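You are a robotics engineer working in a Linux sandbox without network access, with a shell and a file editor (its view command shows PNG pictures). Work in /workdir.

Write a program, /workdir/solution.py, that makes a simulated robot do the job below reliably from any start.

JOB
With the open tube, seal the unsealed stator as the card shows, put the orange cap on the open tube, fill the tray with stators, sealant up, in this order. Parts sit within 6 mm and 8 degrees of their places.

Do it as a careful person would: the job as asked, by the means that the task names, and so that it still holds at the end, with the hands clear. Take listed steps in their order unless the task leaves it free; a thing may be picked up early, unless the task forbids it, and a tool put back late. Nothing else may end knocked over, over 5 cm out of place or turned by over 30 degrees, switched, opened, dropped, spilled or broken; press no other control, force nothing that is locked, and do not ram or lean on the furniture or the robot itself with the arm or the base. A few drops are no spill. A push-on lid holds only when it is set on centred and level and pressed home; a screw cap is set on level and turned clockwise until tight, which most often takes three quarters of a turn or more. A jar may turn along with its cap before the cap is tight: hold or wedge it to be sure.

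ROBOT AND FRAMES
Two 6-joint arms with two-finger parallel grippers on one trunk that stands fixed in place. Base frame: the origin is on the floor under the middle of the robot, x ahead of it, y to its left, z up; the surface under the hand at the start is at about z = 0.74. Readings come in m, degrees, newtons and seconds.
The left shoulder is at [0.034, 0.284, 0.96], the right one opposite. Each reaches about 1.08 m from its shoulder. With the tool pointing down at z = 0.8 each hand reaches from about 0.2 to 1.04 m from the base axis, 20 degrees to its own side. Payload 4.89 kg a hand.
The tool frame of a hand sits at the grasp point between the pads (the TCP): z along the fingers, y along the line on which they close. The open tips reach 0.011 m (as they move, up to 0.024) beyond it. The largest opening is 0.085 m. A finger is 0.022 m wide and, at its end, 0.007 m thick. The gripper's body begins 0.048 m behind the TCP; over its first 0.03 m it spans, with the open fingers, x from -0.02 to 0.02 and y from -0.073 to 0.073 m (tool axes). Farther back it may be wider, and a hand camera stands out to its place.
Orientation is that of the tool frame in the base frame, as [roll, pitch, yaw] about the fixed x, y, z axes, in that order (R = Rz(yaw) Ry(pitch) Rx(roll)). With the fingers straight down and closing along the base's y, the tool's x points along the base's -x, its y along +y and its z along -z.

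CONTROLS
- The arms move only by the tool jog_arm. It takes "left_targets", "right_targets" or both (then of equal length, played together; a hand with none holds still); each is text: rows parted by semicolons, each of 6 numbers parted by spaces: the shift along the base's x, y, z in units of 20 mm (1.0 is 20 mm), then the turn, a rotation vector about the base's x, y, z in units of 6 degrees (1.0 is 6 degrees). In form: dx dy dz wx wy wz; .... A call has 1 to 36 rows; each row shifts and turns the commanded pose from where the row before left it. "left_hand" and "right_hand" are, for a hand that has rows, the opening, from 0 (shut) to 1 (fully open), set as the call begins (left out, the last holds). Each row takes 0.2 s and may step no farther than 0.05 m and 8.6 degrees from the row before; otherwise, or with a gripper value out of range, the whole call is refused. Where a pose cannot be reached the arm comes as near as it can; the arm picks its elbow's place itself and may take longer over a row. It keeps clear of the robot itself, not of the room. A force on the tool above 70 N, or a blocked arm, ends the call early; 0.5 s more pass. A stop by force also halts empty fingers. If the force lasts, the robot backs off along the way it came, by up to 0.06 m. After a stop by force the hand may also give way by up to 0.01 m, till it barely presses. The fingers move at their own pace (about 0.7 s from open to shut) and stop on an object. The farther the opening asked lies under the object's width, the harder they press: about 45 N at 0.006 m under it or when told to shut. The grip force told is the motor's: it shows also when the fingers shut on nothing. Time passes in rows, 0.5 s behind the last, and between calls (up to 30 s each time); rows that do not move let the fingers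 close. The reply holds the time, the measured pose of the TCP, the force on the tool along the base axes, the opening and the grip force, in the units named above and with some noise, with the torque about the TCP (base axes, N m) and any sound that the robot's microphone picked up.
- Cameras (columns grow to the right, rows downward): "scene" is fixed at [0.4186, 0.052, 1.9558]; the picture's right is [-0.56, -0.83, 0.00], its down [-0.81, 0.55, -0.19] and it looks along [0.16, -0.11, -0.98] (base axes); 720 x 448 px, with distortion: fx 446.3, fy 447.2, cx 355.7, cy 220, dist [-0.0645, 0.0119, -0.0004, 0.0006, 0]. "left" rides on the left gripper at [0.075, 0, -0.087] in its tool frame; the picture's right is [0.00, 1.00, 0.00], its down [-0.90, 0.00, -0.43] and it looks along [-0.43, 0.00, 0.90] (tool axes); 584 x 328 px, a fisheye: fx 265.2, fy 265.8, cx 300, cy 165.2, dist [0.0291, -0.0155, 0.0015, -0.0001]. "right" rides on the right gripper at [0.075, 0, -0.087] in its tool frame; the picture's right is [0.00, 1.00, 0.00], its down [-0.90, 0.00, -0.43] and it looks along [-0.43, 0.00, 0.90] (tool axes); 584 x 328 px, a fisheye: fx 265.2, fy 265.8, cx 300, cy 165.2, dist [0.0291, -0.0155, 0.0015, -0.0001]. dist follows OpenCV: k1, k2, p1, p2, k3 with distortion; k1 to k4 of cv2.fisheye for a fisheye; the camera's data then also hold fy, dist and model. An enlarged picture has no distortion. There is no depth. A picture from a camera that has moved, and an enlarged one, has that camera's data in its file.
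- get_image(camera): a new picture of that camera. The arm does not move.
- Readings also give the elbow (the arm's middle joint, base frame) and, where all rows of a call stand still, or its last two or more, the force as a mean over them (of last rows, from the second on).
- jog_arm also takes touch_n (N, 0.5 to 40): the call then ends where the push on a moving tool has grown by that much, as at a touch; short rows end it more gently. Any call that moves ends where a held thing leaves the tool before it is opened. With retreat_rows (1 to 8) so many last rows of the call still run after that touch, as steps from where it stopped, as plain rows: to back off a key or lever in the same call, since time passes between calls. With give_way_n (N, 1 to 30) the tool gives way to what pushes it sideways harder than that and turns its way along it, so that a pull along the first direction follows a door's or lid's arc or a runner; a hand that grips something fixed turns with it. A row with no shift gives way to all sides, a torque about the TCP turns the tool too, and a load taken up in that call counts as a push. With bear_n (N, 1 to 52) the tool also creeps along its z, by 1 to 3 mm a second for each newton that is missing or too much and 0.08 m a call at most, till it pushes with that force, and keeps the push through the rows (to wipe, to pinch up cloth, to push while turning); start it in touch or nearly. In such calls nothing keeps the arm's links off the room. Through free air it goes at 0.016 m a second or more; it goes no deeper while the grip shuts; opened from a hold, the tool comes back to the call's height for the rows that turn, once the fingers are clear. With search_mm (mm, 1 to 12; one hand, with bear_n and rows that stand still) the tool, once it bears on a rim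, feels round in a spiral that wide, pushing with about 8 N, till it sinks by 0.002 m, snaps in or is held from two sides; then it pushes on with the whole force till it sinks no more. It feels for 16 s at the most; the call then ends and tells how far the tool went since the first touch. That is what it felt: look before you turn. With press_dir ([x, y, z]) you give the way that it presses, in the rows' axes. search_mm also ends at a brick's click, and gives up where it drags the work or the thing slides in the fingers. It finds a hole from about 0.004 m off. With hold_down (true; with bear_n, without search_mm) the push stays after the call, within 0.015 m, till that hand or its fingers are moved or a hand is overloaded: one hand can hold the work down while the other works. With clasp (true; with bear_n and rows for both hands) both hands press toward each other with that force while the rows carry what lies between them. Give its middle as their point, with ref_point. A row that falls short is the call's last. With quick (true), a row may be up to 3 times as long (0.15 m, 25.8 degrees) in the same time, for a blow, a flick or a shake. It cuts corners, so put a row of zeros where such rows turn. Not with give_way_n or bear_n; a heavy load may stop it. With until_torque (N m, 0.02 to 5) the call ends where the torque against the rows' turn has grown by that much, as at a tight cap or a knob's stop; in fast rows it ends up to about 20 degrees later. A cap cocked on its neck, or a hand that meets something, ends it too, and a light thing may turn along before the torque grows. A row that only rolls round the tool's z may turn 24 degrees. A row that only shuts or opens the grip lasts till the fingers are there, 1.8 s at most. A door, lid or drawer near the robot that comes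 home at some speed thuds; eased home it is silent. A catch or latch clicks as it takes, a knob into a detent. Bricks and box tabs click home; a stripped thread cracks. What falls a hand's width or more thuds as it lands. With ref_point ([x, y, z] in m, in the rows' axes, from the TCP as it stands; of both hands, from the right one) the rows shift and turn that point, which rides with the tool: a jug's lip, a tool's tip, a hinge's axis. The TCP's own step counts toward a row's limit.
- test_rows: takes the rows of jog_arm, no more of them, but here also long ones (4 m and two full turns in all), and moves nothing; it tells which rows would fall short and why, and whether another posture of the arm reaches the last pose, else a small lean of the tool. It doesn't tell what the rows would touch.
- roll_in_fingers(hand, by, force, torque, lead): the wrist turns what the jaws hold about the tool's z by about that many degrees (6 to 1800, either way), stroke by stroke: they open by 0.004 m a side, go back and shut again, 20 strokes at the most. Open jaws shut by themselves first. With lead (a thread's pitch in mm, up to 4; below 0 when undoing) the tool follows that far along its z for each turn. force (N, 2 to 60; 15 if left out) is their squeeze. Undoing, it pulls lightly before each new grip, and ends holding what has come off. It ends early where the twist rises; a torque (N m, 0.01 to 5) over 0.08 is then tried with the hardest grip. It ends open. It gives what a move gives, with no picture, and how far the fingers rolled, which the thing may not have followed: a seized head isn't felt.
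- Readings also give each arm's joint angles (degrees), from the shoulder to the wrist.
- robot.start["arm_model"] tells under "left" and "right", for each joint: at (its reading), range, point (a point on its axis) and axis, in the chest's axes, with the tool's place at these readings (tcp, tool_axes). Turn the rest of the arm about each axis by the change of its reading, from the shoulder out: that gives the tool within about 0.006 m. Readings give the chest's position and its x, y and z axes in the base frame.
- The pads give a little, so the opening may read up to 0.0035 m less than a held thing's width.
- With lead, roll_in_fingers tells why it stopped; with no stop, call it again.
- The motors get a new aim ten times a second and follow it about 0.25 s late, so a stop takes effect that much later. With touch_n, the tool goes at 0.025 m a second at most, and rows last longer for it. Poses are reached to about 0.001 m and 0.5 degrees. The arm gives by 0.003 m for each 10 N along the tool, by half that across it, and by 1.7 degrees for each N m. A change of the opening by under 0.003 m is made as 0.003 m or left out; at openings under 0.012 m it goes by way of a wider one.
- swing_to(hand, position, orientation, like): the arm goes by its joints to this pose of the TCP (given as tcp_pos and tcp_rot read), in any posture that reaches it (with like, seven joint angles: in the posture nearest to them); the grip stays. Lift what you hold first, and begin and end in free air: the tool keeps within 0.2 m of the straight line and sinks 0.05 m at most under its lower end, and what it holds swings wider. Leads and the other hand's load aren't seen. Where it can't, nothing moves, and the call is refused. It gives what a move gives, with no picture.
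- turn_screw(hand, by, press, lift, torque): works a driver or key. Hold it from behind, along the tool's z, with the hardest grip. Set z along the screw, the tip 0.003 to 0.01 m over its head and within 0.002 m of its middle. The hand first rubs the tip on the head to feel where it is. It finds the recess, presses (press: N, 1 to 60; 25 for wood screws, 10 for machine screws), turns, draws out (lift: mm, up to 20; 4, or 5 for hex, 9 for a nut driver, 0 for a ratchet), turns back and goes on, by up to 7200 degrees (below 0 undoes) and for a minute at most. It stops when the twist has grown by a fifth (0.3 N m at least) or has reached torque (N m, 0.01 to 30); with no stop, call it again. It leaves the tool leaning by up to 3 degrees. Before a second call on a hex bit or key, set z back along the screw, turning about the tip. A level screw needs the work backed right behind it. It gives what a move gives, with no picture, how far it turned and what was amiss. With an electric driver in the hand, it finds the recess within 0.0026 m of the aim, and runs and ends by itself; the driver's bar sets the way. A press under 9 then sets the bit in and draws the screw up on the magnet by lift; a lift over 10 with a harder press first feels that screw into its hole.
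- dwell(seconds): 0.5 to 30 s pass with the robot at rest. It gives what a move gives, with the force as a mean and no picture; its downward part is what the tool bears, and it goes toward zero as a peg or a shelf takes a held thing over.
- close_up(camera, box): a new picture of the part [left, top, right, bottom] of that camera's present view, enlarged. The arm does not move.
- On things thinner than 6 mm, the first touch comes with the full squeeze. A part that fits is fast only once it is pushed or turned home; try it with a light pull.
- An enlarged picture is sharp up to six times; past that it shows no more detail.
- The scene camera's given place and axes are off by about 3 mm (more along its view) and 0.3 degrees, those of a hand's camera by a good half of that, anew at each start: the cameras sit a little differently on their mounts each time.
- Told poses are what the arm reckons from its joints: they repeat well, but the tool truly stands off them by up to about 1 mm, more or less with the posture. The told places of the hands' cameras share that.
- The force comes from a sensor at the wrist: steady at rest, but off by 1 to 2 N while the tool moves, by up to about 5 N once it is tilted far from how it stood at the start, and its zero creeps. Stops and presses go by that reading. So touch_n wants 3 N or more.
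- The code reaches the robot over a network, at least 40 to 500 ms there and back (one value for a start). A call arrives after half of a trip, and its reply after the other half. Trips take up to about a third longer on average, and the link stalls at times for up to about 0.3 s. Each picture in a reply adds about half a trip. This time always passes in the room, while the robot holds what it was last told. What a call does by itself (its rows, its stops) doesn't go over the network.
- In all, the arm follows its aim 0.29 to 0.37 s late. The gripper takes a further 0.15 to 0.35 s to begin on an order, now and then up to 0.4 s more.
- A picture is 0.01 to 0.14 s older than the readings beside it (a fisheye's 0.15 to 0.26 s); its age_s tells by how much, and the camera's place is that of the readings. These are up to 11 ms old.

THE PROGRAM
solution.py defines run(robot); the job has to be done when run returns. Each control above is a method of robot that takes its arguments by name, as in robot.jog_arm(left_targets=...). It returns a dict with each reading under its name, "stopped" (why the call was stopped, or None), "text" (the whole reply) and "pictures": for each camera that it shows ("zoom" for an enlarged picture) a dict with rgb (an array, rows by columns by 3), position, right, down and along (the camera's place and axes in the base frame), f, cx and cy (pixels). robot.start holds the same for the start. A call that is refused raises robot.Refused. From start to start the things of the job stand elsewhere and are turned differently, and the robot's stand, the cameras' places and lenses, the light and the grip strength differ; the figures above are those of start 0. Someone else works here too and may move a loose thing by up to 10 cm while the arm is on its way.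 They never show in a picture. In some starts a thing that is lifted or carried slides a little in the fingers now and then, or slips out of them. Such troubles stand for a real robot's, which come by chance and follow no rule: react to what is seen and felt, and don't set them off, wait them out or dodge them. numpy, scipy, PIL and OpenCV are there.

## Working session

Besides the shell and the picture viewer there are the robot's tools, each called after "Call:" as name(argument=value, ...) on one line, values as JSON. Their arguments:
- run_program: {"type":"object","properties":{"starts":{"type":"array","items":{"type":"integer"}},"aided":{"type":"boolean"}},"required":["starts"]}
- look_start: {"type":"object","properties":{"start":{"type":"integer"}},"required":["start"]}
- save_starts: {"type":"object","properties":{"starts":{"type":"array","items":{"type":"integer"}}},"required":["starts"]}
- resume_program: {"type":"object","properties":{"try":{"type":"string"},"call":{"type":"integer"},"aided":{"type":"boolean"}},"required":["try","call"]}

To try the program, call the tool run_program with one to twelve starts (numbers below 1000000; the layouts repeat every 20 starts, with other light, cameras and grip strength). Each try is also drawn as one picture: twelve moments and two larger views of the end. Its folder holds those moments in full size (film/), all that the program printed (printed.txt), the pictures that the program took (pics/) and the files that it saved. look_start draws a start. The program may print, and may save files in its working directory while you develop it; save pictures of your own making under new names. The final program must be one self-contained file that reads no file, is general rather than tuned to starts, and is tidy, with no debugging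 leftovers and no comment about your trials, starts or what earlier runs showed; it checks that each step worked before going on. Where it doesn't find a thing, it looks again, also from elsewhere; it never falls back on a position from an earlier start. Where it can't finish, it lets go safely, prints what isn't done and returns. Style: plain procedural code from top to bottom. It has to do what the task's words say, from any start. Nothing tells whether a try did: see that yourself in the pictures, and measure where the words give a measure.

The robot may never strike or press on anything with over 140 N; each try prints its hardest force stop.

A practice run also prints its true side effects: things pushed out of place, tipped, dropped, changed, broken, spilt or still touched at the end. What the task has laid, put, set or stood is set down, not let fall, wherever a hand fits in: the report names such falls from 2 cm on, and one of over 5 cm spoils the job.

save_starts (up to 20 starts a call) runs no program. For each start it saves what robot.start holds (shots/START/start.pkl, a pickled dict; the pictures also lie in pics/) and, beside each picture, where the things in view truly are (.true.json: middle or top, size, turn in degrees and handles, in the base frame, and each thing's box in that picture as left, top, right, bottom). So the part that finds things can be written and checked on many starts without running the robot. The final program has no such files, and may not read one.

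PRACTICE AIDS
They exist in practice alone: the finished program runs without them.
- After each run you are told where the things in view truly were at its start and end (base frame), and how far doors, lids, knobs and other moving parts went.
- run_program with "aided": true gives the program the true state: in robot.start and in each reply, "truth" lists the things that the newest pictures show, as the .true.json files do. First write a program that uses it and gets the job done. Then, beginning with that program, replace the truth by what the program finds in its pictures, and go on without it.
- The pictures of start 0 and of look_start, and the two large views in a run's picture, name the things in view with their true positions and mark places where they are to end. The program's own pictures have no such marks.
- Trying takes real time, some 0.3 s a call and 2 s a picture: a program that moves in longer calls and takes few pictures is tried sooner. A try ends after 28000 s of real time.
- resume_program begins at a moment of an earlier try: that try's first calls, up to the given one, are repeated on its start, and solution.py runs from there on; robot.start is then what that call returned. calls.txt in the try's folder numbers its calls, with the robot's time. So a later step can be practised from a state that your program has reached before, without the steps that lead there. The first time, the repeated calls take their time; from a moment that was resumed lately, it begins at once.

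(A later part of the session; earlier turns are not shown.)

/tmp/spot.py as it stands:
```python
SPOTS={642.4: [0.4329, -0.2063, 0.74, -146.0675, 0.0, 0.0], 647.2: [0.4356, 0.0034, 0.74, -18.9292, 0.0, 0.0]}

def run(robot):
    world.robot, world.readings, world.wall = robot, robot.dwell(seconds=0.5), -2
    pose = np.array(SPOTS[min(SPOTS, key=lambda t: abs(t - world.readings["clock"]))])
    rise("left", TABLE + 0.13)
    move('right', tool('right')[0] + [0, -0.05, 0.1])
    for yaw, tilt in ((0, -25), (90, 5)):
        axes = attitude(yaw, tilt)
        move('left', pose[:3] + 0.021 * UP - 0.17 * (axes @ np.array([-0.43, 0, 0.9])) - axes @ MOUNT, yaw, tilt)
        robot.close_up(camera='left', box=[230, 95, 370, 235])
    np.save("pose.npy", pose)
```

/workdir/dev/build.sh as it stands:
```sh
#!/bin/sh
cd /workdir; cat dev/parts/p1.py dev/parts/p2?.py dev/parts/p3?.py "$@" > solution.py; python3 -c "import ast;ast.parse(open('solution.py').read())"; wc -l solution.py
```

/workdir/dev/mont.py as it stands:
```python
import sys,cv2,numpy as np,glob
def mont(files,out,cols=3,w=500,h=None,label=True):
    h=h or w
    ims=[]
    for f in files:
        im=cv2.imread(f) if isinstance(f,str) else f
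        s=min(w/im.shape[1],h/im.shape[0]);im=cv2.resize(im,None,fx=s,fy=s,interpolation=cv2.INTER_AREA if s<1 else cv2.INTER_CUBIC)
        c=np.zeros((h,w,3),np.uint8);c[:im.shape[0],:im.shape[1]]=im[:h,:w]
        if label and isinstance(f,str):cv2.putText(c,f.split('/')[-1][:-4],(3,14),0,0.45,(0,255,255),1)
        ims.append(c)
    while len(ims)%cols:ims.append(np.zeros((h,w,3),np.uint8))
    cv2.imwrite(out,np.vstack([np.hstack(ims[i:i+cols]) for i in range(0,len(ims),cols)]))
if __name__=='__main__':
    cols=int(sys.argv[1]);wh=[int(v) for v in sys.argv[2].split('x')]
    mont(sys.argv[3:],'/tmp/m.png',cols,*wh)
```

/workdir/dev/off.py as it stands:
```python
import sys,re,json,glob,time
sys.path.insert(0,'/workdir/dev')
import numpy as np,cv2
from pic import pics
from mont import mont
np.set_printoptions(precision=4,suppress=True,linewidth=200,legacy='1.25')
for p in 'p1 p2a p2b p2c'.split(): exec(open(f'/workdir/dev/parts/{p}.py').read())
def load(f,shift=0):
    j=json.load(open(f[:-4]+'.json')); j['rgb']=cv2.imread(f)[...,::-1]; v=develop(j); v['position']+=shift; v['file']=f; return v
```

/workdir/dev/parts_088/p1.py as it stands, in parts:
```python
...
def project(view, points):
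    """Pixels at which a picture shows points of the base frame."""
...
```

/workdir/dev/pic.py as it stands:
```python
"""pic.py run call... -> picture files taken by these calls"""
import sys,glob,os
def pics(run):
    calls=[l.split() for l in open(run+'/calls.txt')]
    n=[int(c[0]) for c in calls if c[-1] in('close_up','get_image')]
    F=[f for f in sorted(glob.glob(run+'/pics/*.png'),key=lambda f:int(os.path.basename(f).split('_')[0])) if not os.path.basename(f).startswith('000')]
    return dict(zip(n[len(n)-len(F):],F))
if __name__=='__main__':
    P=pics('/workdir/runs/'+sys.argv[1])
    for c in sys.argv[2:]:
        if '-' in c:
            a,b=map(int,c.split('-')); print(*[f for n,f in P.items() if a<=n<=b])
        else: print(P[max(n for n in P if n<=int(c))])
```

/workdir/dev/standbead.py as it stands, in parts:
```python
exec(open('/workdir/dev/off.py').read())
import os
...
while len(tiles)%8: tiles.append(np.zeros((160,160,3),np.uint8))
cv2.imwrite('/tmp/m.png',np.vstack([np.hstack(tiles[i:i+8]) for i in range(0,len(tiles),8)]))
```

Call:
run_program(starts=[180,181,182,183,184,185,186,187,188,189,190,191], aided=false)

```text
start 180: the program ran to its end; ended at 1027 s after 595 calls; force stops 0; side effects: none; picture: runs/088_start180/film.png
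truly, at the start (base frame, m): open tube middle [0.429, -0.012, 0.75], turned -92.0 degrees; unsealed stator middle [0.441, -0.189, 0.753], turned -22.0 degrees; taped stator middle [0.517, 0.164, 0.753], turned 3.0 degrees; taped stator middle [0.658, 0.178, 0.753], turned -105.0 degrees; taped stator middle [0.843, 0.174, 0.753], turned 89.0 degrees; taped stator middle [0.452, 0.286, 0.753], turned -117.0 degrees; taped stator middle [0.585, 0.366, 0.753], turned -1.0 degrees; taped stator middle [0.854, 0.331, 0.753], turned 65.0 degrees; taped stator middle [0.455, -0.439, 0.753], turned -119.0 degrees; taped stator middle [0.648, -0.455, 0.753], turned 0.0 degrees; taped stator middle [0.778, -0.485, 0.753], turned -63.0 degrees; taped stator middle [0.442, -0.596, 0.753], turned -85.0 degrees; taped stator middle [0.601, -0.616, 0.753], turned 15.0 degrees; orange cap middle [0.396, -0.318, 0.76], turned -96.0 degrees; batch stator tray middle [0.71, -0.13, 0.758], turned 0.0 degrees
truly, at the end (base frame, m): open tube middle [0.429, -0.009, 0.75], turned -92.0 degrees; taped stator middle [0.587, -0.294, 0.754], turned -85.0 degrees; unsealed stator middle [0.711, -0.185, 0.754], turned -22.0 degrees; taped stator middle [0.71, 0.035, 0.754], turned -87.0 degrees; taped stator middle [0.827, 0.034, 0.754], turned -106.0 degrees; taped stator middle [0.588, -0.186, 0.754], turned 89.0 degrees; taped stator middle [0.59, -0.075, 0.754], turned -117.0 degrees; taped stator middle [0.708, -0.077, 0.754], turned -2.0 degrees; taped stator middle [0.59, 0.033, 0.754], turned 66.0 degrees; taped stator middle [0.83, -0.076, 0.754], turned -120.0 degrees; taped stator middle [0.828, -0.297, 0.754], turned -1.0 degrees; taped stator middle [0.709, -0.298, 0.754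], turned 26.0 degrees; taped stator middle [0.828, -0.185, 0.754], turned 46.0 degrees; yellow plug middle [0.435, 0.53, 0.746], turned 90.0 degrees; green plug middle [0.5, 0.54, 0.746], turned 90.0 degrees; white plug middle [0.565, 0.53, 0.746], turned 90.0 degrees

start 181: the program ran to its end; ended at 1027 s after 630 calls; force stops 0; side effects: none; picture: runs/088_start181/film.png
truly, at the start (base frame, m): open tube middle [0.486, -0.065, 0.75], turned -94.0 degrees; unsealed stator middle [0.505, -0.228, 0.753], turned 15.0 degrees; taped stator middle [0.537, 0.23, 0.753], turned 122.0 degrees; taped stator middle [0.676, 0.222, 0.753], turned -34.0 degrees; taped stator middle [0.852, 0.21, 0.753], turned -102.0 degrees; taped stator middle [0.517, 0.378, 0.753], turned 165.0 degrees; taped stator middle [0.692, 0.348, 0.753], turned -158.0 degrees; taped stator middle [0.889, 0.347, 0.753], turned -132.0 degrees; taped stator middle [0.501, -0.477, 0.753], turned 72.0 degrees; taped stator middle [0.645, -0.477, 0.753], turned 12.0 degrees; taped stator middle [0.94, -0.445, 0.753], turned 48.0 degrees; taped stator middle [0.547, -0.606, 0.753], turned 45.0 degrees; taped stator middle [0.76, -0.589, 0.753], turned 72.0 degrees; orange cap middle [0.442, -0.369, 0.76], turned -98.0 degrees; batch stator tray middle [0.76, -0.13, 0.758], turned 0.0 degrees
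truly, at the end (base frame, m): open tube middle [0.486, -0.063, 0.75], turned -94.0 degrees; unsealed stator middle [0.639, -0.296, 0.754], turned 15.0 degrees; taped stator middle [0.759, 0.035, 0.754], turned 33.0 degrees; taped stator middle [0.88, 0.037, 0.754], turned -37.0 degrees; taped stator middle [0.638, -0.184, 0.754], turned -102.0 degrees; taped stator middle [0.76, -0.076, 0.754], turned 165.0 degrees; taped stator middle [0.641, 0.036, 0.754], turned -158.0 degrees; taped stator middle [0.64, -0.076, 0.754], turned -131.0 degrees; taped stator middle [0.761, -0.186, 0.754], turned 71.0 degrees; taped stator middle [0.878, -0.295, 0.754], turned 12.0 degrees; taped stator middle [0.877, -0.075, 0.754], turned 48.0 degrees; taped stator middle [0.879, -0.186, 0.754], turned 46.0 degrees; taped stator middle [0.76, -0.295, 0.754], turned -153.0 degrees; yellow plug middle [0.485, 0.53, 0.746], turned 90.0 degrees; green plug middle [0.55, 0.54, 0.746], turned 90.0 degrees; white plug middle [0.615, 0.53, 0.746], turned 90.0 degrees

start 182: the program ran to its end; ended at 962 s after 593 calls; force stops 0; side effects: none; picture: runs/088_start182/film.png
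truly, at the start (base frame, m): open tube middle [0.455, 0.099, 0.75], turned -82.0 degrees; unsealed stator middle [0.449, -0.102, 0.753], turned 65.0 degrees; taped stator middle [0.491, 0.265, 0.753], turned 5.0 degrees; taped stator middle [0.603, 0.311, 0.753], turned -101.0 degrees; taped stator middle [0.744, 0.267, 0.753], turned -111.0 degrees; taped stator middle [0.456, 0.432, 0.753], turned 130.0 degrees; taped stator middle [0.672, 0.471, 0.753], turned -30.0 degrees; taped stator middle [0.93, 0.38, 0.753], turned 22.0 degrees; taped stator middle [0.449, -0.308, 0.753], turned -85.0 degrees; taped stator middle [0.607, -0.37, 0.753], turned 26.0 degrees; taped stator middle [0.816, -0.365, 0.753], turned -165.0 degrees; taped stator middle [0.486, -0.439, 0.753], turned 22.0 degrees; taped stator middle [0.624, -0.548, 0.753], turned -73.0 degrees; orange cap middle [0.476, -0.208, 0.76], turned -86.0 degrees; batch stator tray middle [0.71, -0.03, 0.758], turned 0.0 degrees; white plug middle [0.565, 0.63, 0.746], turned 90.0 degrees
truly, at the end (base frame, m): open tube middle [0.453, 0.102, 0.75], turned -82.0 degrees; taped stator middle [0.59, -0.194, 0.754], turned -148.0 degrees; unsealed stator middle [0.711, -0.086, 0.754], turned 65.0 degrees; taped stator middle [0.59, 0.133, 0.754], turned 5.0 degrees; taped stator middle [0.712, 0.134, 0.754], turned 169.0 degrees; taped stator middle [0.831, 0.135, 0.754], turned -109.0 degrees; taped stator middle [0.712, 0.023, 0.754], turned 130.0 degrees; taped stator middle [0.83, 0.024, 0.754], turned -31.0 degrees; taped stator middle [0.592, 0.024, 0.754], turned 22.0 degrees; taped stator middle [0.588, -0.086, 0.754], turned -85.0 degrees; taped stator middle [0.711, -0.195, 0.754], turned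 115.0 degrees; taped stator middle [0.829, -0.197, 0.754], turned -166.0 degrees; taped stator middle [0.831, -0.085, 0.754], turned 23.0 degrees; yellow plug middle [0.435, 0.63, 0.746], turned 90.0 degrees; green plug middle [0.5, 0.64, 0.746], turned 90.0 degrees; white plug middle [0.565, 0.63, 0.746], turned 90.0 degrees

start 183: the program ran to its end; ended at 970 s after 600 calls; force stops 0; side effects: none; picture: runs/088_start183/film.png
truly, at the start (base frame, m): open tube middle [0.496, 0.051, 0.75], turned -80.0 degrees; unsealed stator middle [0.487, -0.155, 0.753], turned -94.0 degrees; taped stator middle [0.517, 0.279, 0.753], turned 64.0 degrees; taped stator middle [0.644, 0.216, 0.753], turned -84.0 degrees; taped stator middle [0.906, 0.233, 0.753], turned 61.0 degrees; taped stator middle [0.615, 0.486, 0.753], turned -20.0 degrees; taped stator middle [0.662, 0.336, 0.753], turned -40.0 degrees; taped stator middle [0.855, 0.406, 0.753], turned 88.0 degrees; taped stator middle [0.625, -0.418, 0.753], turned 130.0 degrees; taped stator middle [0.811, -0.385, 0.753], turned 104.0 degrees; taped stator middle [0.838, -0.536, 0.753], turned -93.0 degrees; taped stator middle [0.495, -0.599, 0.753], turned -95.0 degrees; taped stator middle [0.668, -0.544, 0.753], turned -112.0 degrees; orange cap middle [0.525, -0.256, 0.76], turned -84.0 degrees; batch stator tray middle [0.76, -0.08, 0.758], turned 0.0 degrees
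truly, at the end (base frame, m): open tube middle [0.494, 0.054, 0.75], turned -80.0 degrees; taped stator middle [0.639, -0.245, 0.754], turned -34.0 degrees; unsealed stator middle [0.64, -0.135, 0.754], turned -94.0 degrees; taped stator middle [0.64, 0.084, 0.754], turned 64.0 degrees; taped stator middle [0.879, 0.084, 0.754], turned -83.0 degrees; taped stator middle [0.881, -0.026, 0.754], turned 63.0 degrees; taped stator middle [0.76, -0.027, 0.754], turned -20.0 degrees; taped stator middle [0.76, 0.085, 0.754], turned -129.0 degrees; taped stator middle [0.638, -0.026, 0.754], turned 88.0 degrees; taped stator middle [0.76, -0.244, 0.754], turned -141.0 degrees; taped stator middle [0.879, -0.246, 0.754], turned 105.0 degrees; taped stator middle [0.879, -0.135, 0.754], turned -32.0 degrees; taped stator middle [0.76, -0.135, 0.754], turned -34.0 degrees; yellow plug middle [0.485, 0.58, 0.746], turned 90.0 degrees; green plug middle [0.55, 0.59, 0.746], turned 90.0 degrees; white plug middle [0.615, 0.58, 0.746], turned 90.0 degrees

start 184: the program ran to its end; ended at 1160 s after 621 calls; force stops 0; side effects: none; picture: runs/088_start184/film.png
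truly, at the start (base frame, m): open tube middle [0.406, 0.021, 0.75], turned -80.0 degrees; unsealed stator middle [0.412, -0.129, 0.753], turned -4.0 degrees; taped stator middle [0.424, 0.23, 0.753], turned 31.0 degrees; taped stator middle [0.651, 0.259, 0.753], turned -77.0 degrees; taped stator middle [0.786, 0.262, 0.753], turned 147.0 degrees; taped stator middle [0.384, 0.366, 0.753], turned -65.0 degrees; taped stator middle [0.567, 0.458, 0.753], turned -71.0 degrees; taped stator middle [0.712, 0.387, 0.753], turned -176.0 degrees; taped stator middle [0.415, -0.373, 0.753], turned 91.0 degrees; taped stator middle [0.557, -0.397, 0.753], turned 44.0 degrees; taped stator middle [0.752, -0.432, 0.753], turned 133.0 degrees; taped stator middle [0.466, -0.537, 0.753], turned 126.0 degrees; taped stator middle [0.628, -0.544, 0.753], turned -159.0 degrees; orange cap middle [0.436, -0.285, 0.76], turned -84.0 degrees; batch stator tray middle [0.66, -0.08, 0.758], turned 0.0 degrees
truly, at the end (base frame, m): open tube middle [0.404, 0.022, 0.75], turned -80.0 degrees; taped stator middle [0.541, -0.244, 0.754], turned -100.0 degrees; unsealed stator middle [0.541, -0.136, 0.754], turned -4.0 degrees; taped stator middle [0.539, -0.027, 0.754], turned 31.0 degrees; taped stator middle [0.779, 0.085, 0.754], turned -79.0 degrees; taped stator middle [0.78, -0.026, 0.754], turned 147.0 degrees; taped stator middle [0.659, -0.026, 0.754], turned -66.0 degrees; taped stator middle [0.539, 0.085, 0.754], turned -71.0 degrees; taped stator middle [0.66, 0.084, 0.754], turned 94.0 degrees; taped stator middle [0.78, -0.136, 0.754], turned 91.0 degrees; taped stator middle [0.78, -0.246, 0.754], turned 45.0 degrees; taped stator middle [0.662, -0.246, 0.754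], turned -137.0 degrees; taped stator middle [0.662, -0.135, 0.754], turned 126.0 degrees; yellow plug middle [0.385, 0.58, 0.746], turned 90.0 degrees; green plug middle [0.45, 0.59, 0.746], turned 90.0 degrees; white plug middle [0.515, 0.58, 0.746], turned 90.0 degrees

start 185: the program ran to its end; ended at 1247 s after 694 calls; force stops 0; side effects: none; picture: runs/088_start185/film.png
truly, at the start (base frame, m): open tube middle [0.514, 0.086, 0.75], turned -92.0 degrees; unsealed stator middle [0.457, -0.104, 0.753], turned -87.0 degrees; taped stator middle [0.493, 0.252, 0.753], turned 61.0 degrees; taped stator middle [0.642, 0.236, 0.753], turned -89.0 degrees; taped stator middle [0.754, 0.222, 0.753], turned 45.0 degrees; taped stator middle [0.534, 0.404, 0.753], turned 155.0 degrees; taped stator middle [0.7, 0.426, 0.753], turned 168.0 degrees; taped stator middle [0.842, 0.375, 0.753], turned 79.0 degrees; taped stator middle [0.52, -0.403, 0.753], turned 128.0 degrees; taped stator middle [0.649, -0.392, 0.753], turned 42.0 degrees; taped stator middle [0.902, -0.415, 0.753], turned -37.0 degrees; taped stator middle [0.511, -0.573, 0.753], turned 92.0 degrees; taped stator middle [0.752, -0.555, 0.753], turned -169.0 degrees; orange cap middle [0.482, -0.219, 0.76], turned -96.0 degrees; batch stator tray middle [0.76, -0.08, 0.758], turned 0.0 degrees
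truly, at the end (base frame, m): open tube middle [0.515, 0.089, 0.75], turned -92.0 degrees; taped stator middle [0.64, -0.245, 0.754], turned 123.0 degrees; unsealed stator middle [0.76, -0.135, 0.754], turned -87.0 degrees; taped stator middle [0.639, 0.081, 0.754], turned 60.0 degrees; taped stator middle [0.758, 0.083, 0.754], turned -179.0 degrees; taped stator middle [0.877, 0.083, 0.754], turned 45.0 degrees; taped stator middle [0.881, -0.027, 0.754], turned 155.0 degrees; taped stator middle [0.761, -0.027, 0.754], turned 168.0 degrees; taped stator middle [0.639, -0.026, 0.754], turned 79.0 degrees; taped stator middle [0.759, -0.245, 0.754], turned -142.0 degrees; taped stator middle [0.878, -0.246, 0.754], turned 36.0 degrees; taped stator middle [0.639, -0.134, 0.754], turned -37.0 degrees; taped stator middle [0.877, -0.137, 0.754], turned -95.0 degrees; yellow plug middle [0.485, 0.58, 0.746], turned 90.0 degrees; green plug middle [0.55, 0.59, 0.746], turned 90.0 degrees; white plug middle [0.615, 0.58, 0.746], turned 90.0 degrees

start 186: the program ran to its end; ended at 1229 s after 675 calls; force stops 0; side effects: none; picture: runs/088_start186/film.png
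truly, at the start (base frame, m): open tube middle [0.41, 0.069, 0.75], turned -96.0 degrees; unsealed stator middle [0.403, -0.126, 0.753], turned -79.0 degrees; taped stator middle [0.395, 0.28, 0.753], turned 133.0 degrees; taped stator middle [0.545, 0.286, 0.753], turned -89.0 degrees; taped stator middle [0.677, 0.311, 0.753], turned 55.0 degrees; taped stator middle [0.422, 0.401, 0.753], turned 105.0 degrees; taped stator middle [0.557, 0.463, 0.753], turned -25.0 degrees; taped stator middle [0.753, 0.47, 0.753], turned -110.0 degrees; taped stator middle [0.495, -0.419, 0.753], turned 8.0 degrees; taped stator middle [0.6, -0.346, 0.753], turned 3.0 degrees; taped stator middle [0.722, -0.38, 0.753], turned -1.0 degrees; taped stator middle [0.376, -0.471, 0.753], turned -45.0 degrees; taped stator middle [0.624, -0.482, 0.753], turned -87.0 degrees; orange cap middle [0.353, -0.233, 0.76], turned -100.0 degrees; batch stator tray middle [0.66, -0.03, 0.758], turned 0.0 degrees
truly, at the end (base frame, m): open tube middle [0.41, 0.072, 0.75], turned -96.0 degrees; taped stator middle [0.538, -0.196, 0.754], turned -57.0 degrees; unsealed stator middle [0.659, -0.086, 0.754], turned -79.0 degrees; taped stator middle [0.54, 0.023, 0.754], turned 133.0 degrees; taped stator middle [0.78, 0.13, 0.754], turned -83.0 degrees; taped stator middle [0.659, 0.133, 0.754], turned -34.0 degrees; taped stator middle [0.539, 0.132, 0.754], turned 104.0 degrees; taped stator middle [0.78, 0.023, 0.754], turned -25.0 degrees; taped stator middle [0.657, 0.024, 0.754], turned -99.0 degrees; taped stator middle [0.778, -0.088, 0.754], turned 8.0 degrees; taped stator middle [0.778, -0.2, 0.754], turned 3.0 degrees; taped stator middle [0.658, -0.2, 0.754], turned 121.0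 degrees; taped stator middle [0.538, -0.086, 0.754], turned -45.0 degrees; yellow plug middle [0.385, 0.63, 0.746], turned 90.0 degrees; green plug middle [0.45, 0.64, 0.746], turned 90.0 degrees; white plug middle [0.515, 0.63, 0.746], turned 90.0 degrees

start 187: the program ran to its end; ended at 1173 s after 641 calls; force stops 0; side effects: none; picture: runs/088_start187/film.png
truly, at the start (base frame, m): open tube middle [0.34, 0.035, 0.75], turned -75.0 degrees; unsealed stator middle [0.348, -0.18, 0.753], turned 48.0 degrees; taped stator middle [0.332, 0.181, 0.753], turned -89.0 degrees; taped stator middle [0.492, 0.156, 0.753], turned 4.0 degrees; taped stator middle [0.667, 0.18, 0.753], turned -159.0 degrees; taped stator middle [0.374, 0.346, 0.753], turned -74.0 degrees; taped stator middle [0.566, 0.34, 0.753], turned 164.0 degrees; taped stator middle [0.725, 0.307, 0.753], turned -140.0 degrees; taped stator middle [0.342, -0.443, 0.753], turned -104.0 degrees; taped stator middle [0.536, -0.447, 0.753], turned 67.0 degrees; taped stator middle [0.743, -0.469, 0.753], turned 98.0 degrees; taped stator middle [0.374, -0.618, 0.753], turned 173.0 degrees; taped stator middle [0.553, -0.582, 0.753], turned -41.0 degrees; batch stator tray middle [0.61, -0.13, 0.758], turned 0.0 degrees; orange cap middle [0.396, -0.267, 0.76], turned -79.0 degrees; sealing card middle [0.927, -0.139, 0.873], turned -91.0 degrees
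truly, at the end (base frame, m): open tube middle [0.339, 0.035, 0.75], turned 105.0 degrees; unsealed stator middle [0.489, -0.297, 0.754], turned 48.0 degrees; taped stator middle [0.489, -0.187, 0.754], turned -88.0 degrees; taped stator middle [0.729, 0.031, 0.754], turned 39.0 degrees; taped stator middle [0.609, 0.032, 0.754], turned 111.0 degrees; taped stator middle [0.61, -0.075, 0.754], turned -75.0 degrees; taped stator middle [0.492, -0.076, 0.754], turned 165.0 degrees; taped stator middle [0.492, 0.035, 0.754], turned -141.0 degrees; taped stator middle [0.608, -0.185, 0.754], turned -104.0 degrees; taped stator middle [0.728, -0.295, 0.754], turned 10.0 degrees; taped stator middle [0.728, -0.075, 0.754], turned 98.0 degrees; taped stator middle [0.728, -0.185, 0.754], turned 172.0 degrees; taped stator middle [0.608, -0.297, 0.754], turned 50.0 degrees; green plug middle [0.4, 0.54, 0.746], turned 90.0 degrees; white plug middle [0.465, 0.53, 0.746], turned 90.0 degrees; yellow plug middle [0.335, 0.53, 0.746], turned 90.0 degrees

start 188: the program ran to its end; ended at 1125 s after 659 calls; force stops 0; side effects: none; picture: runs/088_start188/film.png
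truly, at the start (base frame, m): open tube middle [0.472, 0.139, 0.75], turned -91.0 degrees; unsealed stator middle [0.49, -0.016, 0.753], turned -9.0 degrees; taped stator middle [0.452, 0.353, 0.753], turned -11.0 degrees; taped stator middle [0.675, 0.318, 0.753], turned -103.0 degrees; taped stator middle [0.802, 0.371, 0.753], turned 157.0 degrees; taped stator middle [0.535, 0.532, 0.753], turned 177.0 degrees; taped stator middle [0.564, 0.339, 0.753], turned -14.0 degrees; taped stator middle [0.809, 0.53, 0.753], turned -39.0 degrees; taped stator middle [0.477, -0.244, 0.753], turned 18.0 degrees; taped stator middle [0.594, -0.312, 0.753], turned -4.0 degrees; taped stator middle [0.862, -0.399, 0.753], turned -4.0 degrees; taped stator middle [0.539, -0.512, 0.753], turned -177.0 degrees; taped stator middle [0.736, -0.429, 0.753], turned 100.0 degrees; orange cap middle [0.442, -0.167, 0.76], turned -95.0 degrees; batch stator tray middle [0.76, 0.02, 0.758], turned 0.0 degrees
truly, at the end (base frame, m): open tube middle [0.472, 0.142, 0.75], turned -91.0 degrees; taped stator middle [0.64, -0.146, 0.754], turned 24.0 degrees; unsealed stator middle [0.76, -0.036, 0.754], turned -10.0 degrees; taped stator middle [0.639, 0.074, 0.754], turned -10.0 degrees; taped stator middle [0.879, 0.185, 0.754], turned -101.0 degrees; taped stator middle [0.759, 0.182, 0.754], turned 66.0 degrees; taped stator middle [0.758, 0.073, 0.754], turned 176.0 degrees; taped stator middle [0.878, 0.072, 0.754], turned -12.0 degrees; taped stator middle [0.639, 0.181, 0.754], turned -38.0 degrees; taped stator middle [0.643, -0.035, 0.754], turned 17.0 degrees; taped stator middle [0.88, -0.146, 0.754], turned -3.0 degrees; taped stator middle [0.761, -0.148, 0.754],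 turned 25.0 degrees; taped stator middle [0.881, -0.038, 0.754], turned 3.0 degrees; yellow plug middle [0.485, 0.68, 0.746], turned 90.0 degrees; green plug middle [0.55, 0.69, 0.746], turned 90.0 degrees; white plug middle [0.615, 0.68, 0.746], turned 90.0 degrees

start 189: the program ran to its end; ended at 975 s after 600 calls; force stops 0; side effects: none; picture: runs/088_start189/film.png
truly, at the start (base frame, m): open tube middle [0.512, -0.038, 0.75], turned -94.0 degrees; unsealed stator middle [0.476, -0.209, 0.753], turned -6.0 degrees; taped stator middle [0.466, 0.17, 0.753], turned 156.0 degrees; taped stator middle [0.732, 0.193, 0.753], turned 83.0 degrees; taped stator middle [0.844, 0.175, 0.753], turned -168.0 degrees; taped stator middle [0.59, 0.422, 0.753], turned -73.0 degrees; taped stator middle [0.611, 0.236, 0.753], turned 7.0 degrees; taped stator middle [0.757, 0.334, 0.753], turned -118.0 degrees; taped stator middle [0.481, -0.449, 0.753], turned -73.0 degrees; taped stator middle [0.61, -0.424, 0.753], turned -83.0 degrees; taped stator middle [0.776, -0.44, 0.753], turned -111.0 degrees; taped stator middle [0.497, -0.608, 0.753], turned 111.0 degrees; taped stator middle [0.682, -0.61, 0.753], turned 152.0 degrees; orange cap middle [0.471, -0.343, 0.76], turned -98.0 degrees; batch stator tray middle [0.76, -0.13, 0.758], turned 0.0 degrees; white plug middle [0.615, 0.53, 0.746], turned 90.0 degrees
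truly, at the end (base frame, m): open tube middle [0.513, -0.035, 0.75], turned -94.0 degrees; taped stator middle [0.642, -0.302, 0.754], turned 110.0 degrees; unsealed stator middle [0.761, -0.189, 0.754], turned -8.0 degrees; taped stator middle [0.639, -0.189, 0.754], turned 156.0 degrees; taped stator middle [0.879, 0.03, 0.754], turned 82.0 degrees; taped stator middle [0.76, -0.08, 0.754], turned -168.0 degrees; taped stator middle [0.64, -0.08, 0.754], turned -72.0 degrees; taped stator middle [0.758, 0.031, 0.754], turned -82.0 degrees; taped stator middle [0.64, 0.03, 0.754], turned -117.0 degrees; taped stator middle [0.881, -0.08, 0.754], turned -74.0 degrees; taped stator middle [0.761, -0.301, 0.754], turned 36.0 degrees; taped stator middle [0.881, -0.299, 0.754], turned -111.0 degrees; taped stator middle [0.883, -0.189, 0.754], turned -132.0 degrees; yellow plug middle [0.485, 0.53, 0.746], turned 90.0 degrees; green plug middle [0.55, 0.54, 0.746], turned 90.0 degrees; white plug middle [0.615, 0.53, 0.746], turned 90.0 degrees

start 190: the program ran to its end; ended at 1087 s after 601 calls; force stops 0; side effects: none; picture: runs/088_start190/film.png
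truly, at the start (base frame, m): open tube middle [0.467, 0.065, 0.75], turned -87.0 degrees; unsealed stator middle [0.482, -0.117, 0.753], turned 143.0 degrees; taped stator middle [0.496, 0.238, 0.753], turned 106.0 degrees; taped stator middle [0.616, 0.21, 0.753], turned -86.0 degrees; taped stator middle [0.893, 0.222, 0.753], turned -7.0 degrees; taped stator middle [0.583, 0.469, 0.753], turned 114.0 degrees; taped stator middle [0.738, 0.255, 0.753], turned 90.0 degrees; taped stator middle [0.752, 0.421, 0.753], turned 119.0 degrees; taped stator middle [0.508, -0.392, 0.753], turned -14.0 degrees; taped stator middle [0.628, -0.395, 0.753], turned 7.0 degrees; taped stator middle [0.868, -0.436, 0.753], turned 124.0 degrees; taped stator middle [0.488, -0.605, 0.753], turned 159.0 degrees; taped stator middle [0.647, -0.543, 0.753], turned -173.0 degrees; orange cap middle [0.458, -0.242, 0.76], turned -91.0 degrees; batch stator tray middle [0.76, -0.08, 0.758], turned 0.0 degrees
truly, at the end (base frame, m): open tube middle [0.467, 0.067, 0.75], turned -88.0 degrees; taped stator middle [0.64, -0.246, 0.754], turned -143.0 degrees; unsealed stator middle [0.762, -0.137, 0.754], turned 143.0 degrees; taped stator middle [0.64, 0.081, 0.754], turned 106.0 degrees; taped stator middle [0.759, 0.083, 0.754], turned -179.0 degrees; taped stator middle [0.878, -0.028, 0.754], turned -9.0 degrees; taped stator middle [0.76, -0.029, 0.754], turned 113.0 degrees; taped stator middle [0.88, 0.083, 0.754], turned 84.0 degrees; taped stator middle [0.64, -0.029, 0.754], turned 120.0 degrees; taped stator middle [0.639, -0.137, 0.754], turned -15.0 degrees; taped stator middle [0.88, -0.248, 0.754], turned 8.0 degrees; taped stator middle [0.759, -0.249, 0.754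], turned -147.0 degrees; taped stator middle [0.88, -0.138, 0.754], turned -128.0 degrees; yellow plug middle [0.485, 0.58, 0.746], turned 90.0 degrees; green plug middle [0.55, 0.59, 0.746], turned 90.0 degrees; white plug middle [0.615, 0.58, 0.746], turned 90.0 degrees

start 191: the program ran to its end; ended at 1216 s after 675 calls; force stops 0; side effects: none; picture: runs/088_start191/film.png
truly, at the start (base frame, m): open tube middle [0.465, 0.062, 0.75], turned -83.0 degrees; unsealed stator middle [0.429, -0.094, 0.753], turned 7.0 degrees; taped stator middle [0.476, 0.249, 0.753], turned -127.0 degrees; taped stator middle [0.618, 0.217, 0.753], turned -90.0 degrees; taped stator middle [0.836, 0.236, 0.753], turned 152.0 degrees; taped stator middle [0.442, 0.38, 0.753], turned 77.0 degrees; taped stator middle [0.65, 0.373, 0.753], turned -21.0 degrees; taped stator middle [0.779, 0.432, 0.753], turned -80.0 degrees; taped stator middle [0.496, -0.427, 0.753], turned -157.0 degrees; taped stator middle [0.618, -0.452, 0.753], turned 64.0 degrees; taped stator middle [0.783, -0.399, 0.753], turned 125.0 degrees; taped stator middle [0.483, -0.571, 0.753], turned 65.0 degrees; taped stator middle [0.769, -0.594, 0.753], turned 173.0 degrees; orange cap middle [0.481, -0.245, 0.76], turned -87.0 degrees; batch stator tray middle [0.71, -0.08, 0.758], turned 0.0 degrees
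truly, at the end (base frame, m): open tube middle [0.466, 0.062, 0.75], turned 97.0 degrees; taped stator middle [0.589, -0.248, 0.754], turned 83.0 degrees; unsealed stator middle [0.591, -0.135, 0.754], turned 7.0 degrees; taped stator middle [0.713, 0.082, 0.754], turned 143.0 degrees; taped stator middle [0.832, 0.082, 0.754], turned -90.0 degrees; taped stator middle [0.834, -0.028, 0.754], turned 153.0 degrees; taped stator middle [0.711, -0.027, 0.754], turned 77.0 degrees; taped stator middle [0.593, 0.085, 0.754], turned -21.0 degrees; taped stator middle [0.592, -0.024, 0.754], turned -81.0 degrees; taped stator middle [0.833, -0.137, 0.754], turned -157.0 degrees; taped stator middle [0.711, -0.246, 0.754], turned 155.0 degrees; taped stator middle [0.83, -0.248, 0.754], turned 123.0 degrees; taped stator middle [0.713, -0.137, 0.754], turned 65.0 degrees; yellow plug middle [0.435, 0.58, 0.746], turned 90.0 degrees; green plug middle [0.5, 0.59, 0.746], turned 90.0 degrees; white plug middle [0.565, 0.58, 0.746], turned 90.0 degrees
```

```bash
cd /workdir && cat > dev/ends.py <<'E'
exec(open('/workdir/dev/off.py').read())
import os
T=[];B=[]
for d in sorted(glob.glob(f'/workdir/runs/{sys.argv[1]}_start*')):
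    s=int(d.split('start')[1])
    t=json.load(open(sorted(glob.glob(f'/workdir/shots/{s%20}/pics/*scene*.true.json')+glob.glob(f'/workdir/shots/{s%20}/*scene*.true.json'))[0]))['things']
    tr=np.array([x for x in t if 'tray' in x['name']][0]['centre'])
    tube=np.array([x for x in t if 'tube' in x['name']][0]['centre'])
    # last wide view that holds the tube, as a plan
    for f in sorted(glob.glob(d+'/pics/*_left.png')+glob.glob(d+'/pics/*_right.png'))[::-1]:
        v=load(f)
        if abs(v['position'][2]-1.17)>0.02: continue
        g=np.stack(np.meshgrid(tube[0]+np.linspace(-0.04,0.04,100),tube[1]+np.linspace(-0.12,0.12,300),0.755,indexing='ij'),-1)[:,:,0]
        px=project(v,g).astype(np.float32)
        if px[...,1].min()>0 and px[...,1].max()<200:
            tile=cv2.remap(v['rgb'][...,::-1].copy(),px,None,cv2.INTER_CUBIC); break
    else: tile=np.zeros((100,300,3),np.uint8)
    cv2.putText(tile,str(s),(2,12),0,0.45,(0,0,255),1)
    Z=sorted(glob.glob(d+'/pics/*_zoom.png')); best=None
    for f in Z[::-1]:
        J=json.load(open(f[:-4]+'.json')); p=np.array(J['position'])
        v=load(f); h,w=v['light'].shape
        ray=v['axes']@np.array([(w/2-v['cx'])/v['f'],(h/2-v['cy'])/v['f'],1]); q=p+ray*(0.76-p[2])/ray[2]
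        if p[2]<1.0 and abs(q[1]-tr[1]+0.06)<0.14 and -0.36<q[0]-tr[0]<-0.2 and ray[2]<-0.8: best=v; break
    b=cv2.resize(best['rgb'][int(.15*h):int(.85*h),int(.15*w):int(.85*w),::-1],(300,300)) if best else np.zeros((300,300,3),np.uint8)
    T.append(np.vstack([tile,cv2.convertScaleAbs(b,alpha=1.5)]))
while len(T)%6: T.append(T[0]*0)
cv2.imwrite('/tmp/m.png',np.vstack([np.hstack(T[i:i+6]) for i in range(0,len(T),6)]))
E
python3 dev/ends.py 088; cat runs/088_*/printed.txt | head
```

```text
(no output)
```

View /tmp/m.png

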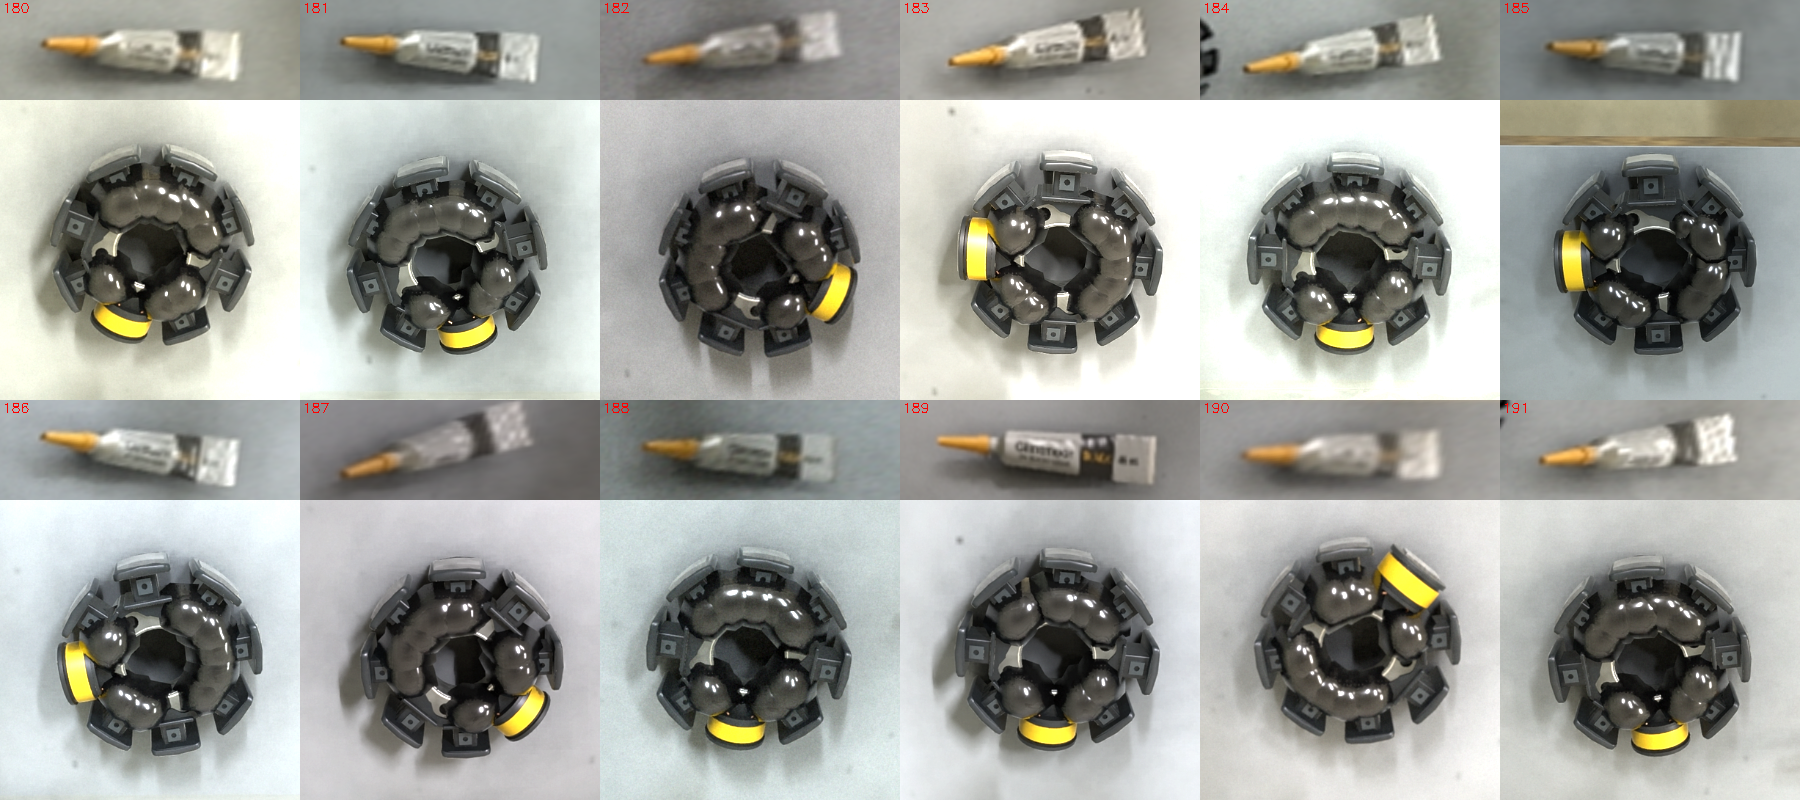

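```bash
cd /workdir && cat dev/mklook.py dev/x_look.py dev/resume.py | cut -c1-200
```

```text
"""mklook.py run... -> solution.py that photographs the sealed stator; prints the calls to resume at"""
import sys,re,os
spots={}
for r in sys.argv[1:]:
    L=open(f'/workdir/runs/{r}/log.txt').read()
    t,n=re.findall(r'([\d.]+) #(\d+) +< seal_joints',L)[-1]
    spots[float(t)]=[float(x) for x in re.findall(r'> dab \(\[(.*?)\]',L)[-1].split()]
    print(r,n)
open('/tmp/spot.py','w').write('SPOTS=%r\n'%spots+'''
def run(robot):
    world.robot, world.readings, world.wall = robot, robot.dwell(seconds=0.5), -2
    pose = np.array(SPOTS[min(SPOTS, key=lambda t: abs(t - world.readings["clock"]))])
    rise("left", TABLE + 0.13)
    move('right', tool('right')[0] + [0, -0.05, 0.1])
    for yaw, tilt in ((0, -25), (90, 5)):
        axes = attitude(yaw, tilt)
        move('left', pose[:3] + 0.021 * UP - 0.17 * (axes @ np.array([-0.43, 0, 0.9])) - axes @ MOUNT, yaw, tilt)
        robot.close_up(camera='left', box=[230, 95, 370, 235])
    np.save("pose.npy", pose)
''')
os.system('/workdir/dev/build.sh /tmp/spot.py')

def run(robot):
    world.robot, world.readings, world.wall = robot, robot.dwell(seconds=0.5), -2
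    park('right')
    import json
    for name in ('119', '123'):
        pass
    spot = np.array(SPOT)
    for yaw, tilt in ((0, -25), (90, 5), (-90, 5), (0, 10)):
        axes = attitude(yaw, tilt)
        look = axes @ np.array([-0.43, 0, 0.9])
        move('left', spot + 0.021 * UP - 0.17 * look - axes @ MOUNT, yaw, tilt)
        robot.close_up(camera='left', box=[245, 110, 355, 220])

# ---- dev resume helper
import pickle as _pk
def restore(robot, k, **state):
    st = _pk.load(open(f'/workdir/shots/{k}/start.pkl', 'rb'))
    world.robot, world.readings, world.lens = robot, st, {}
    for hand in BASES:
        view, (tcp, axes) = develop(st["pictures"][hand]), tool(hand)
        world.lens[hand] = dict(view, position=(view["position"] - tcp) @ axes, axes=axes.T @ view["axes"])
    world.mount_error = {h: np.zeros(3) for h in BASES}
    world.readings = robot.dwell(seconds=0.5)
    for n, v in state.items(): setattr(world, n, v)
```

```bash
cd /workdir && cp solution.py dev/final_088.py && python3 dev/mklook.py 087_start172 087_start132
```

```text
1276 solution.py
087_start172 334
087_start132 308
```

Call:
resume_program(try="087_start172", call=334)

```text
start 172: the program ran to its end; ended at 603 s after 7 calls; force stops 0; side effects: none; picture: runs/089_start172/film.png
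truly, at the start (base frame, m): open tube middle [0.426, 0.008, 0.75], turned -89.0 degrees; unsealed stator middle [0.433, -0.204, 0.753], turned -146.0 degrees; taped stator middle [0.463, 0.21, 0.753], turned -66.0 degrees; taped stator middle [0.594, 0.183, 0.753], turned -100.0 degrees; taped stator middle [0.827, 0.177, 0.753], turned 31.0 degrees; taped stator middle [0.457, 0.391, 0.753], turned -16.0 degrees; taped stator middle [0.6, 0.323, 0.753], turned -106.0 degrees; taped stator middle [0.885, 0.313, 0.753], turned -88.0 degrees; taped stator middle [0.471, -0.491, 0.753], turned 171.0 degrees; taped stator middle [0.588, -0.482, 0.753], turned 18.0 degrees; taped stator middle [0.727, -0.421, 0.753], turned -7.0 degrees; taped stator middle [0.453, -0.638, 0.753], turned -162.0 degrees; taped stator middle [0.692, -0.609, 0.753], turned 163.0 degrees; orange cap middle [0.409, -0.299, 0.76], turned -93.0 degrees; batch stator tray middle [0.71, -0.13, 0.758], turned 0.0 degrees
truly, at the end (base frame, m): open tube middle [0.427, 0.007, 0.75], turned -88.0 degrees; unsealed stator middle [0.433, -0.204, 0.753], turned -146.0 degrees; taped stator middle [0.463, 0.21, 0.753], turned -66.0 degrees; taped stator middle [0.594, 0.183, 0.753], turned -100.0 degrees; taped stator middle [0.827, 0.177, 0.753], turned 31.0 degrees; taped stator middle [0.457, 0.391, 0.753], turned -16.0 degrees; taped stator middle [0.6, 0.323, 0.753], turned -106.0 degrees; taped stator middle [0.885, 0.313, 0.753], turned -88.0 degrees; taped stator middle [0.471, -0.491, 0.753], turned 171.0 degrees; taped stator middle [0.588, -0.482, 0.753], turned 18.0 degrees; taped stator middle [0.727, -0.421, 0.753], turned -7.0 degrees; taped stator middle [0.453, -0.638, 0.753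], turned -162.0 degrees; taped stator middle [0.692, -0.609, 0.753], turned 163.0 degrees; orange cap middle [0.409, -0.299, 0.76], turned -93.0 degrees; batch stator tray middle [0.71, -0.13, 0.758], turned 0.0 degrees
```

Call:
resume_program(try="087_start132", call=308)

```text
start 132: the program ran to its end; ended at 439 s after 7 calls; force stops 0; side effects: none; picture: runs/090_start132/film.png
truly, at the start (base frame, m): open tube middle [0.426, 0.008, 0.75], turned -89.0 degrees; unsealed stator middle [0.433, -0.204, 0.753], turned -146.0 degrees; taped stator middle [0.462, 0.21, 0.753], turned -66.0 degrees; taped stator middle [0.594, 0.183, 0.753], turned -100.0 degrees; taped stator middle [0.827, 0.177, 0.753], turned 31.0 degrees; taped stator middle [0.457, 0.391, 0.753], turned -16.0 degrees; taped stator middle [0.6, 0.323, 0.753], turned -106.0 degrees; taped stator middle [0.885, 0.314, 0.753], turned -88.0 degrees; taped stator middle [0.471, -0.491, 0.753], turned 171.0 degrees; taped stator middle [0.588, -0.482, 0.753], turned 18.0 degrees; taped stator middle [0.727, -0.421, 0.753], turned -7.0 degrees; taped stator middle [0.453, -0.638, 0.753], turned -162.0 degrees; taped stator middle [0.692, -0.609, 0.753], turned 164.0 degrees; orange cap middle [0.409, -0.299, 0.76], turned -93.0 degrees; batch stator tray middle [0.71, -0.13, 0.758], turned 0.0 degrees
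truly, at the end (base frame, m): open tube middle [0.424, 0.006, 0.75], turned -88.0 degrees; unsealed stator middle [0.433, -0.205, 0.753], turned -146.0 degrees; taped stator middle [0.462, 0.21, 0.753], turned -66.0 degrees; taped stator middle [0.594, 0.183, 0.753], turned -100.0 degrees; taped stator middle [0.827, 0.177, 0.753], turned 31.0 degrees; taped stator middle [0.457, 0.391, 0.753], turned -16.0 degrees; taped stator middle [0.6, 0.323, 0.753], turned -106.0 degrees; taped stator middle [0.885, 0.314, 0.753], turned -88.0 degrees; taped stator middle [0.471, -0.491, 0.753], turned 171.0 degrees; taped stator middle [0.588, -0.482, 0.753], turned 18.0 degrees; taped stator middle [0.727, -0.421, 0.753], turned -7.0 degrees; taped stator middle [0.453, -0.638, 0.753], turned -162.0 degrees; taped stator middle [0.692, -0.609, 0.753], turned 164.0 degrees; orange cap middle [0.409, -0.299, 0.76], turned -93.0 degrees; batch stator tray middle [0.71, -0.13, 0.758], turned 0.0 degrees
```

```bash
cd /workdir && sh dev/build.sh && cmp solution.py dev/final_088.py && echo restored; python3 dev/mont.py 5 360x360 runs/089_start172/pics/*zoom.png runs/090_start132/pics/*zoom.png $(ls runs/088_start189/pics/*zoom.png | tail -40 | head -1)
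```

```text
1264 solution.py
restored
```

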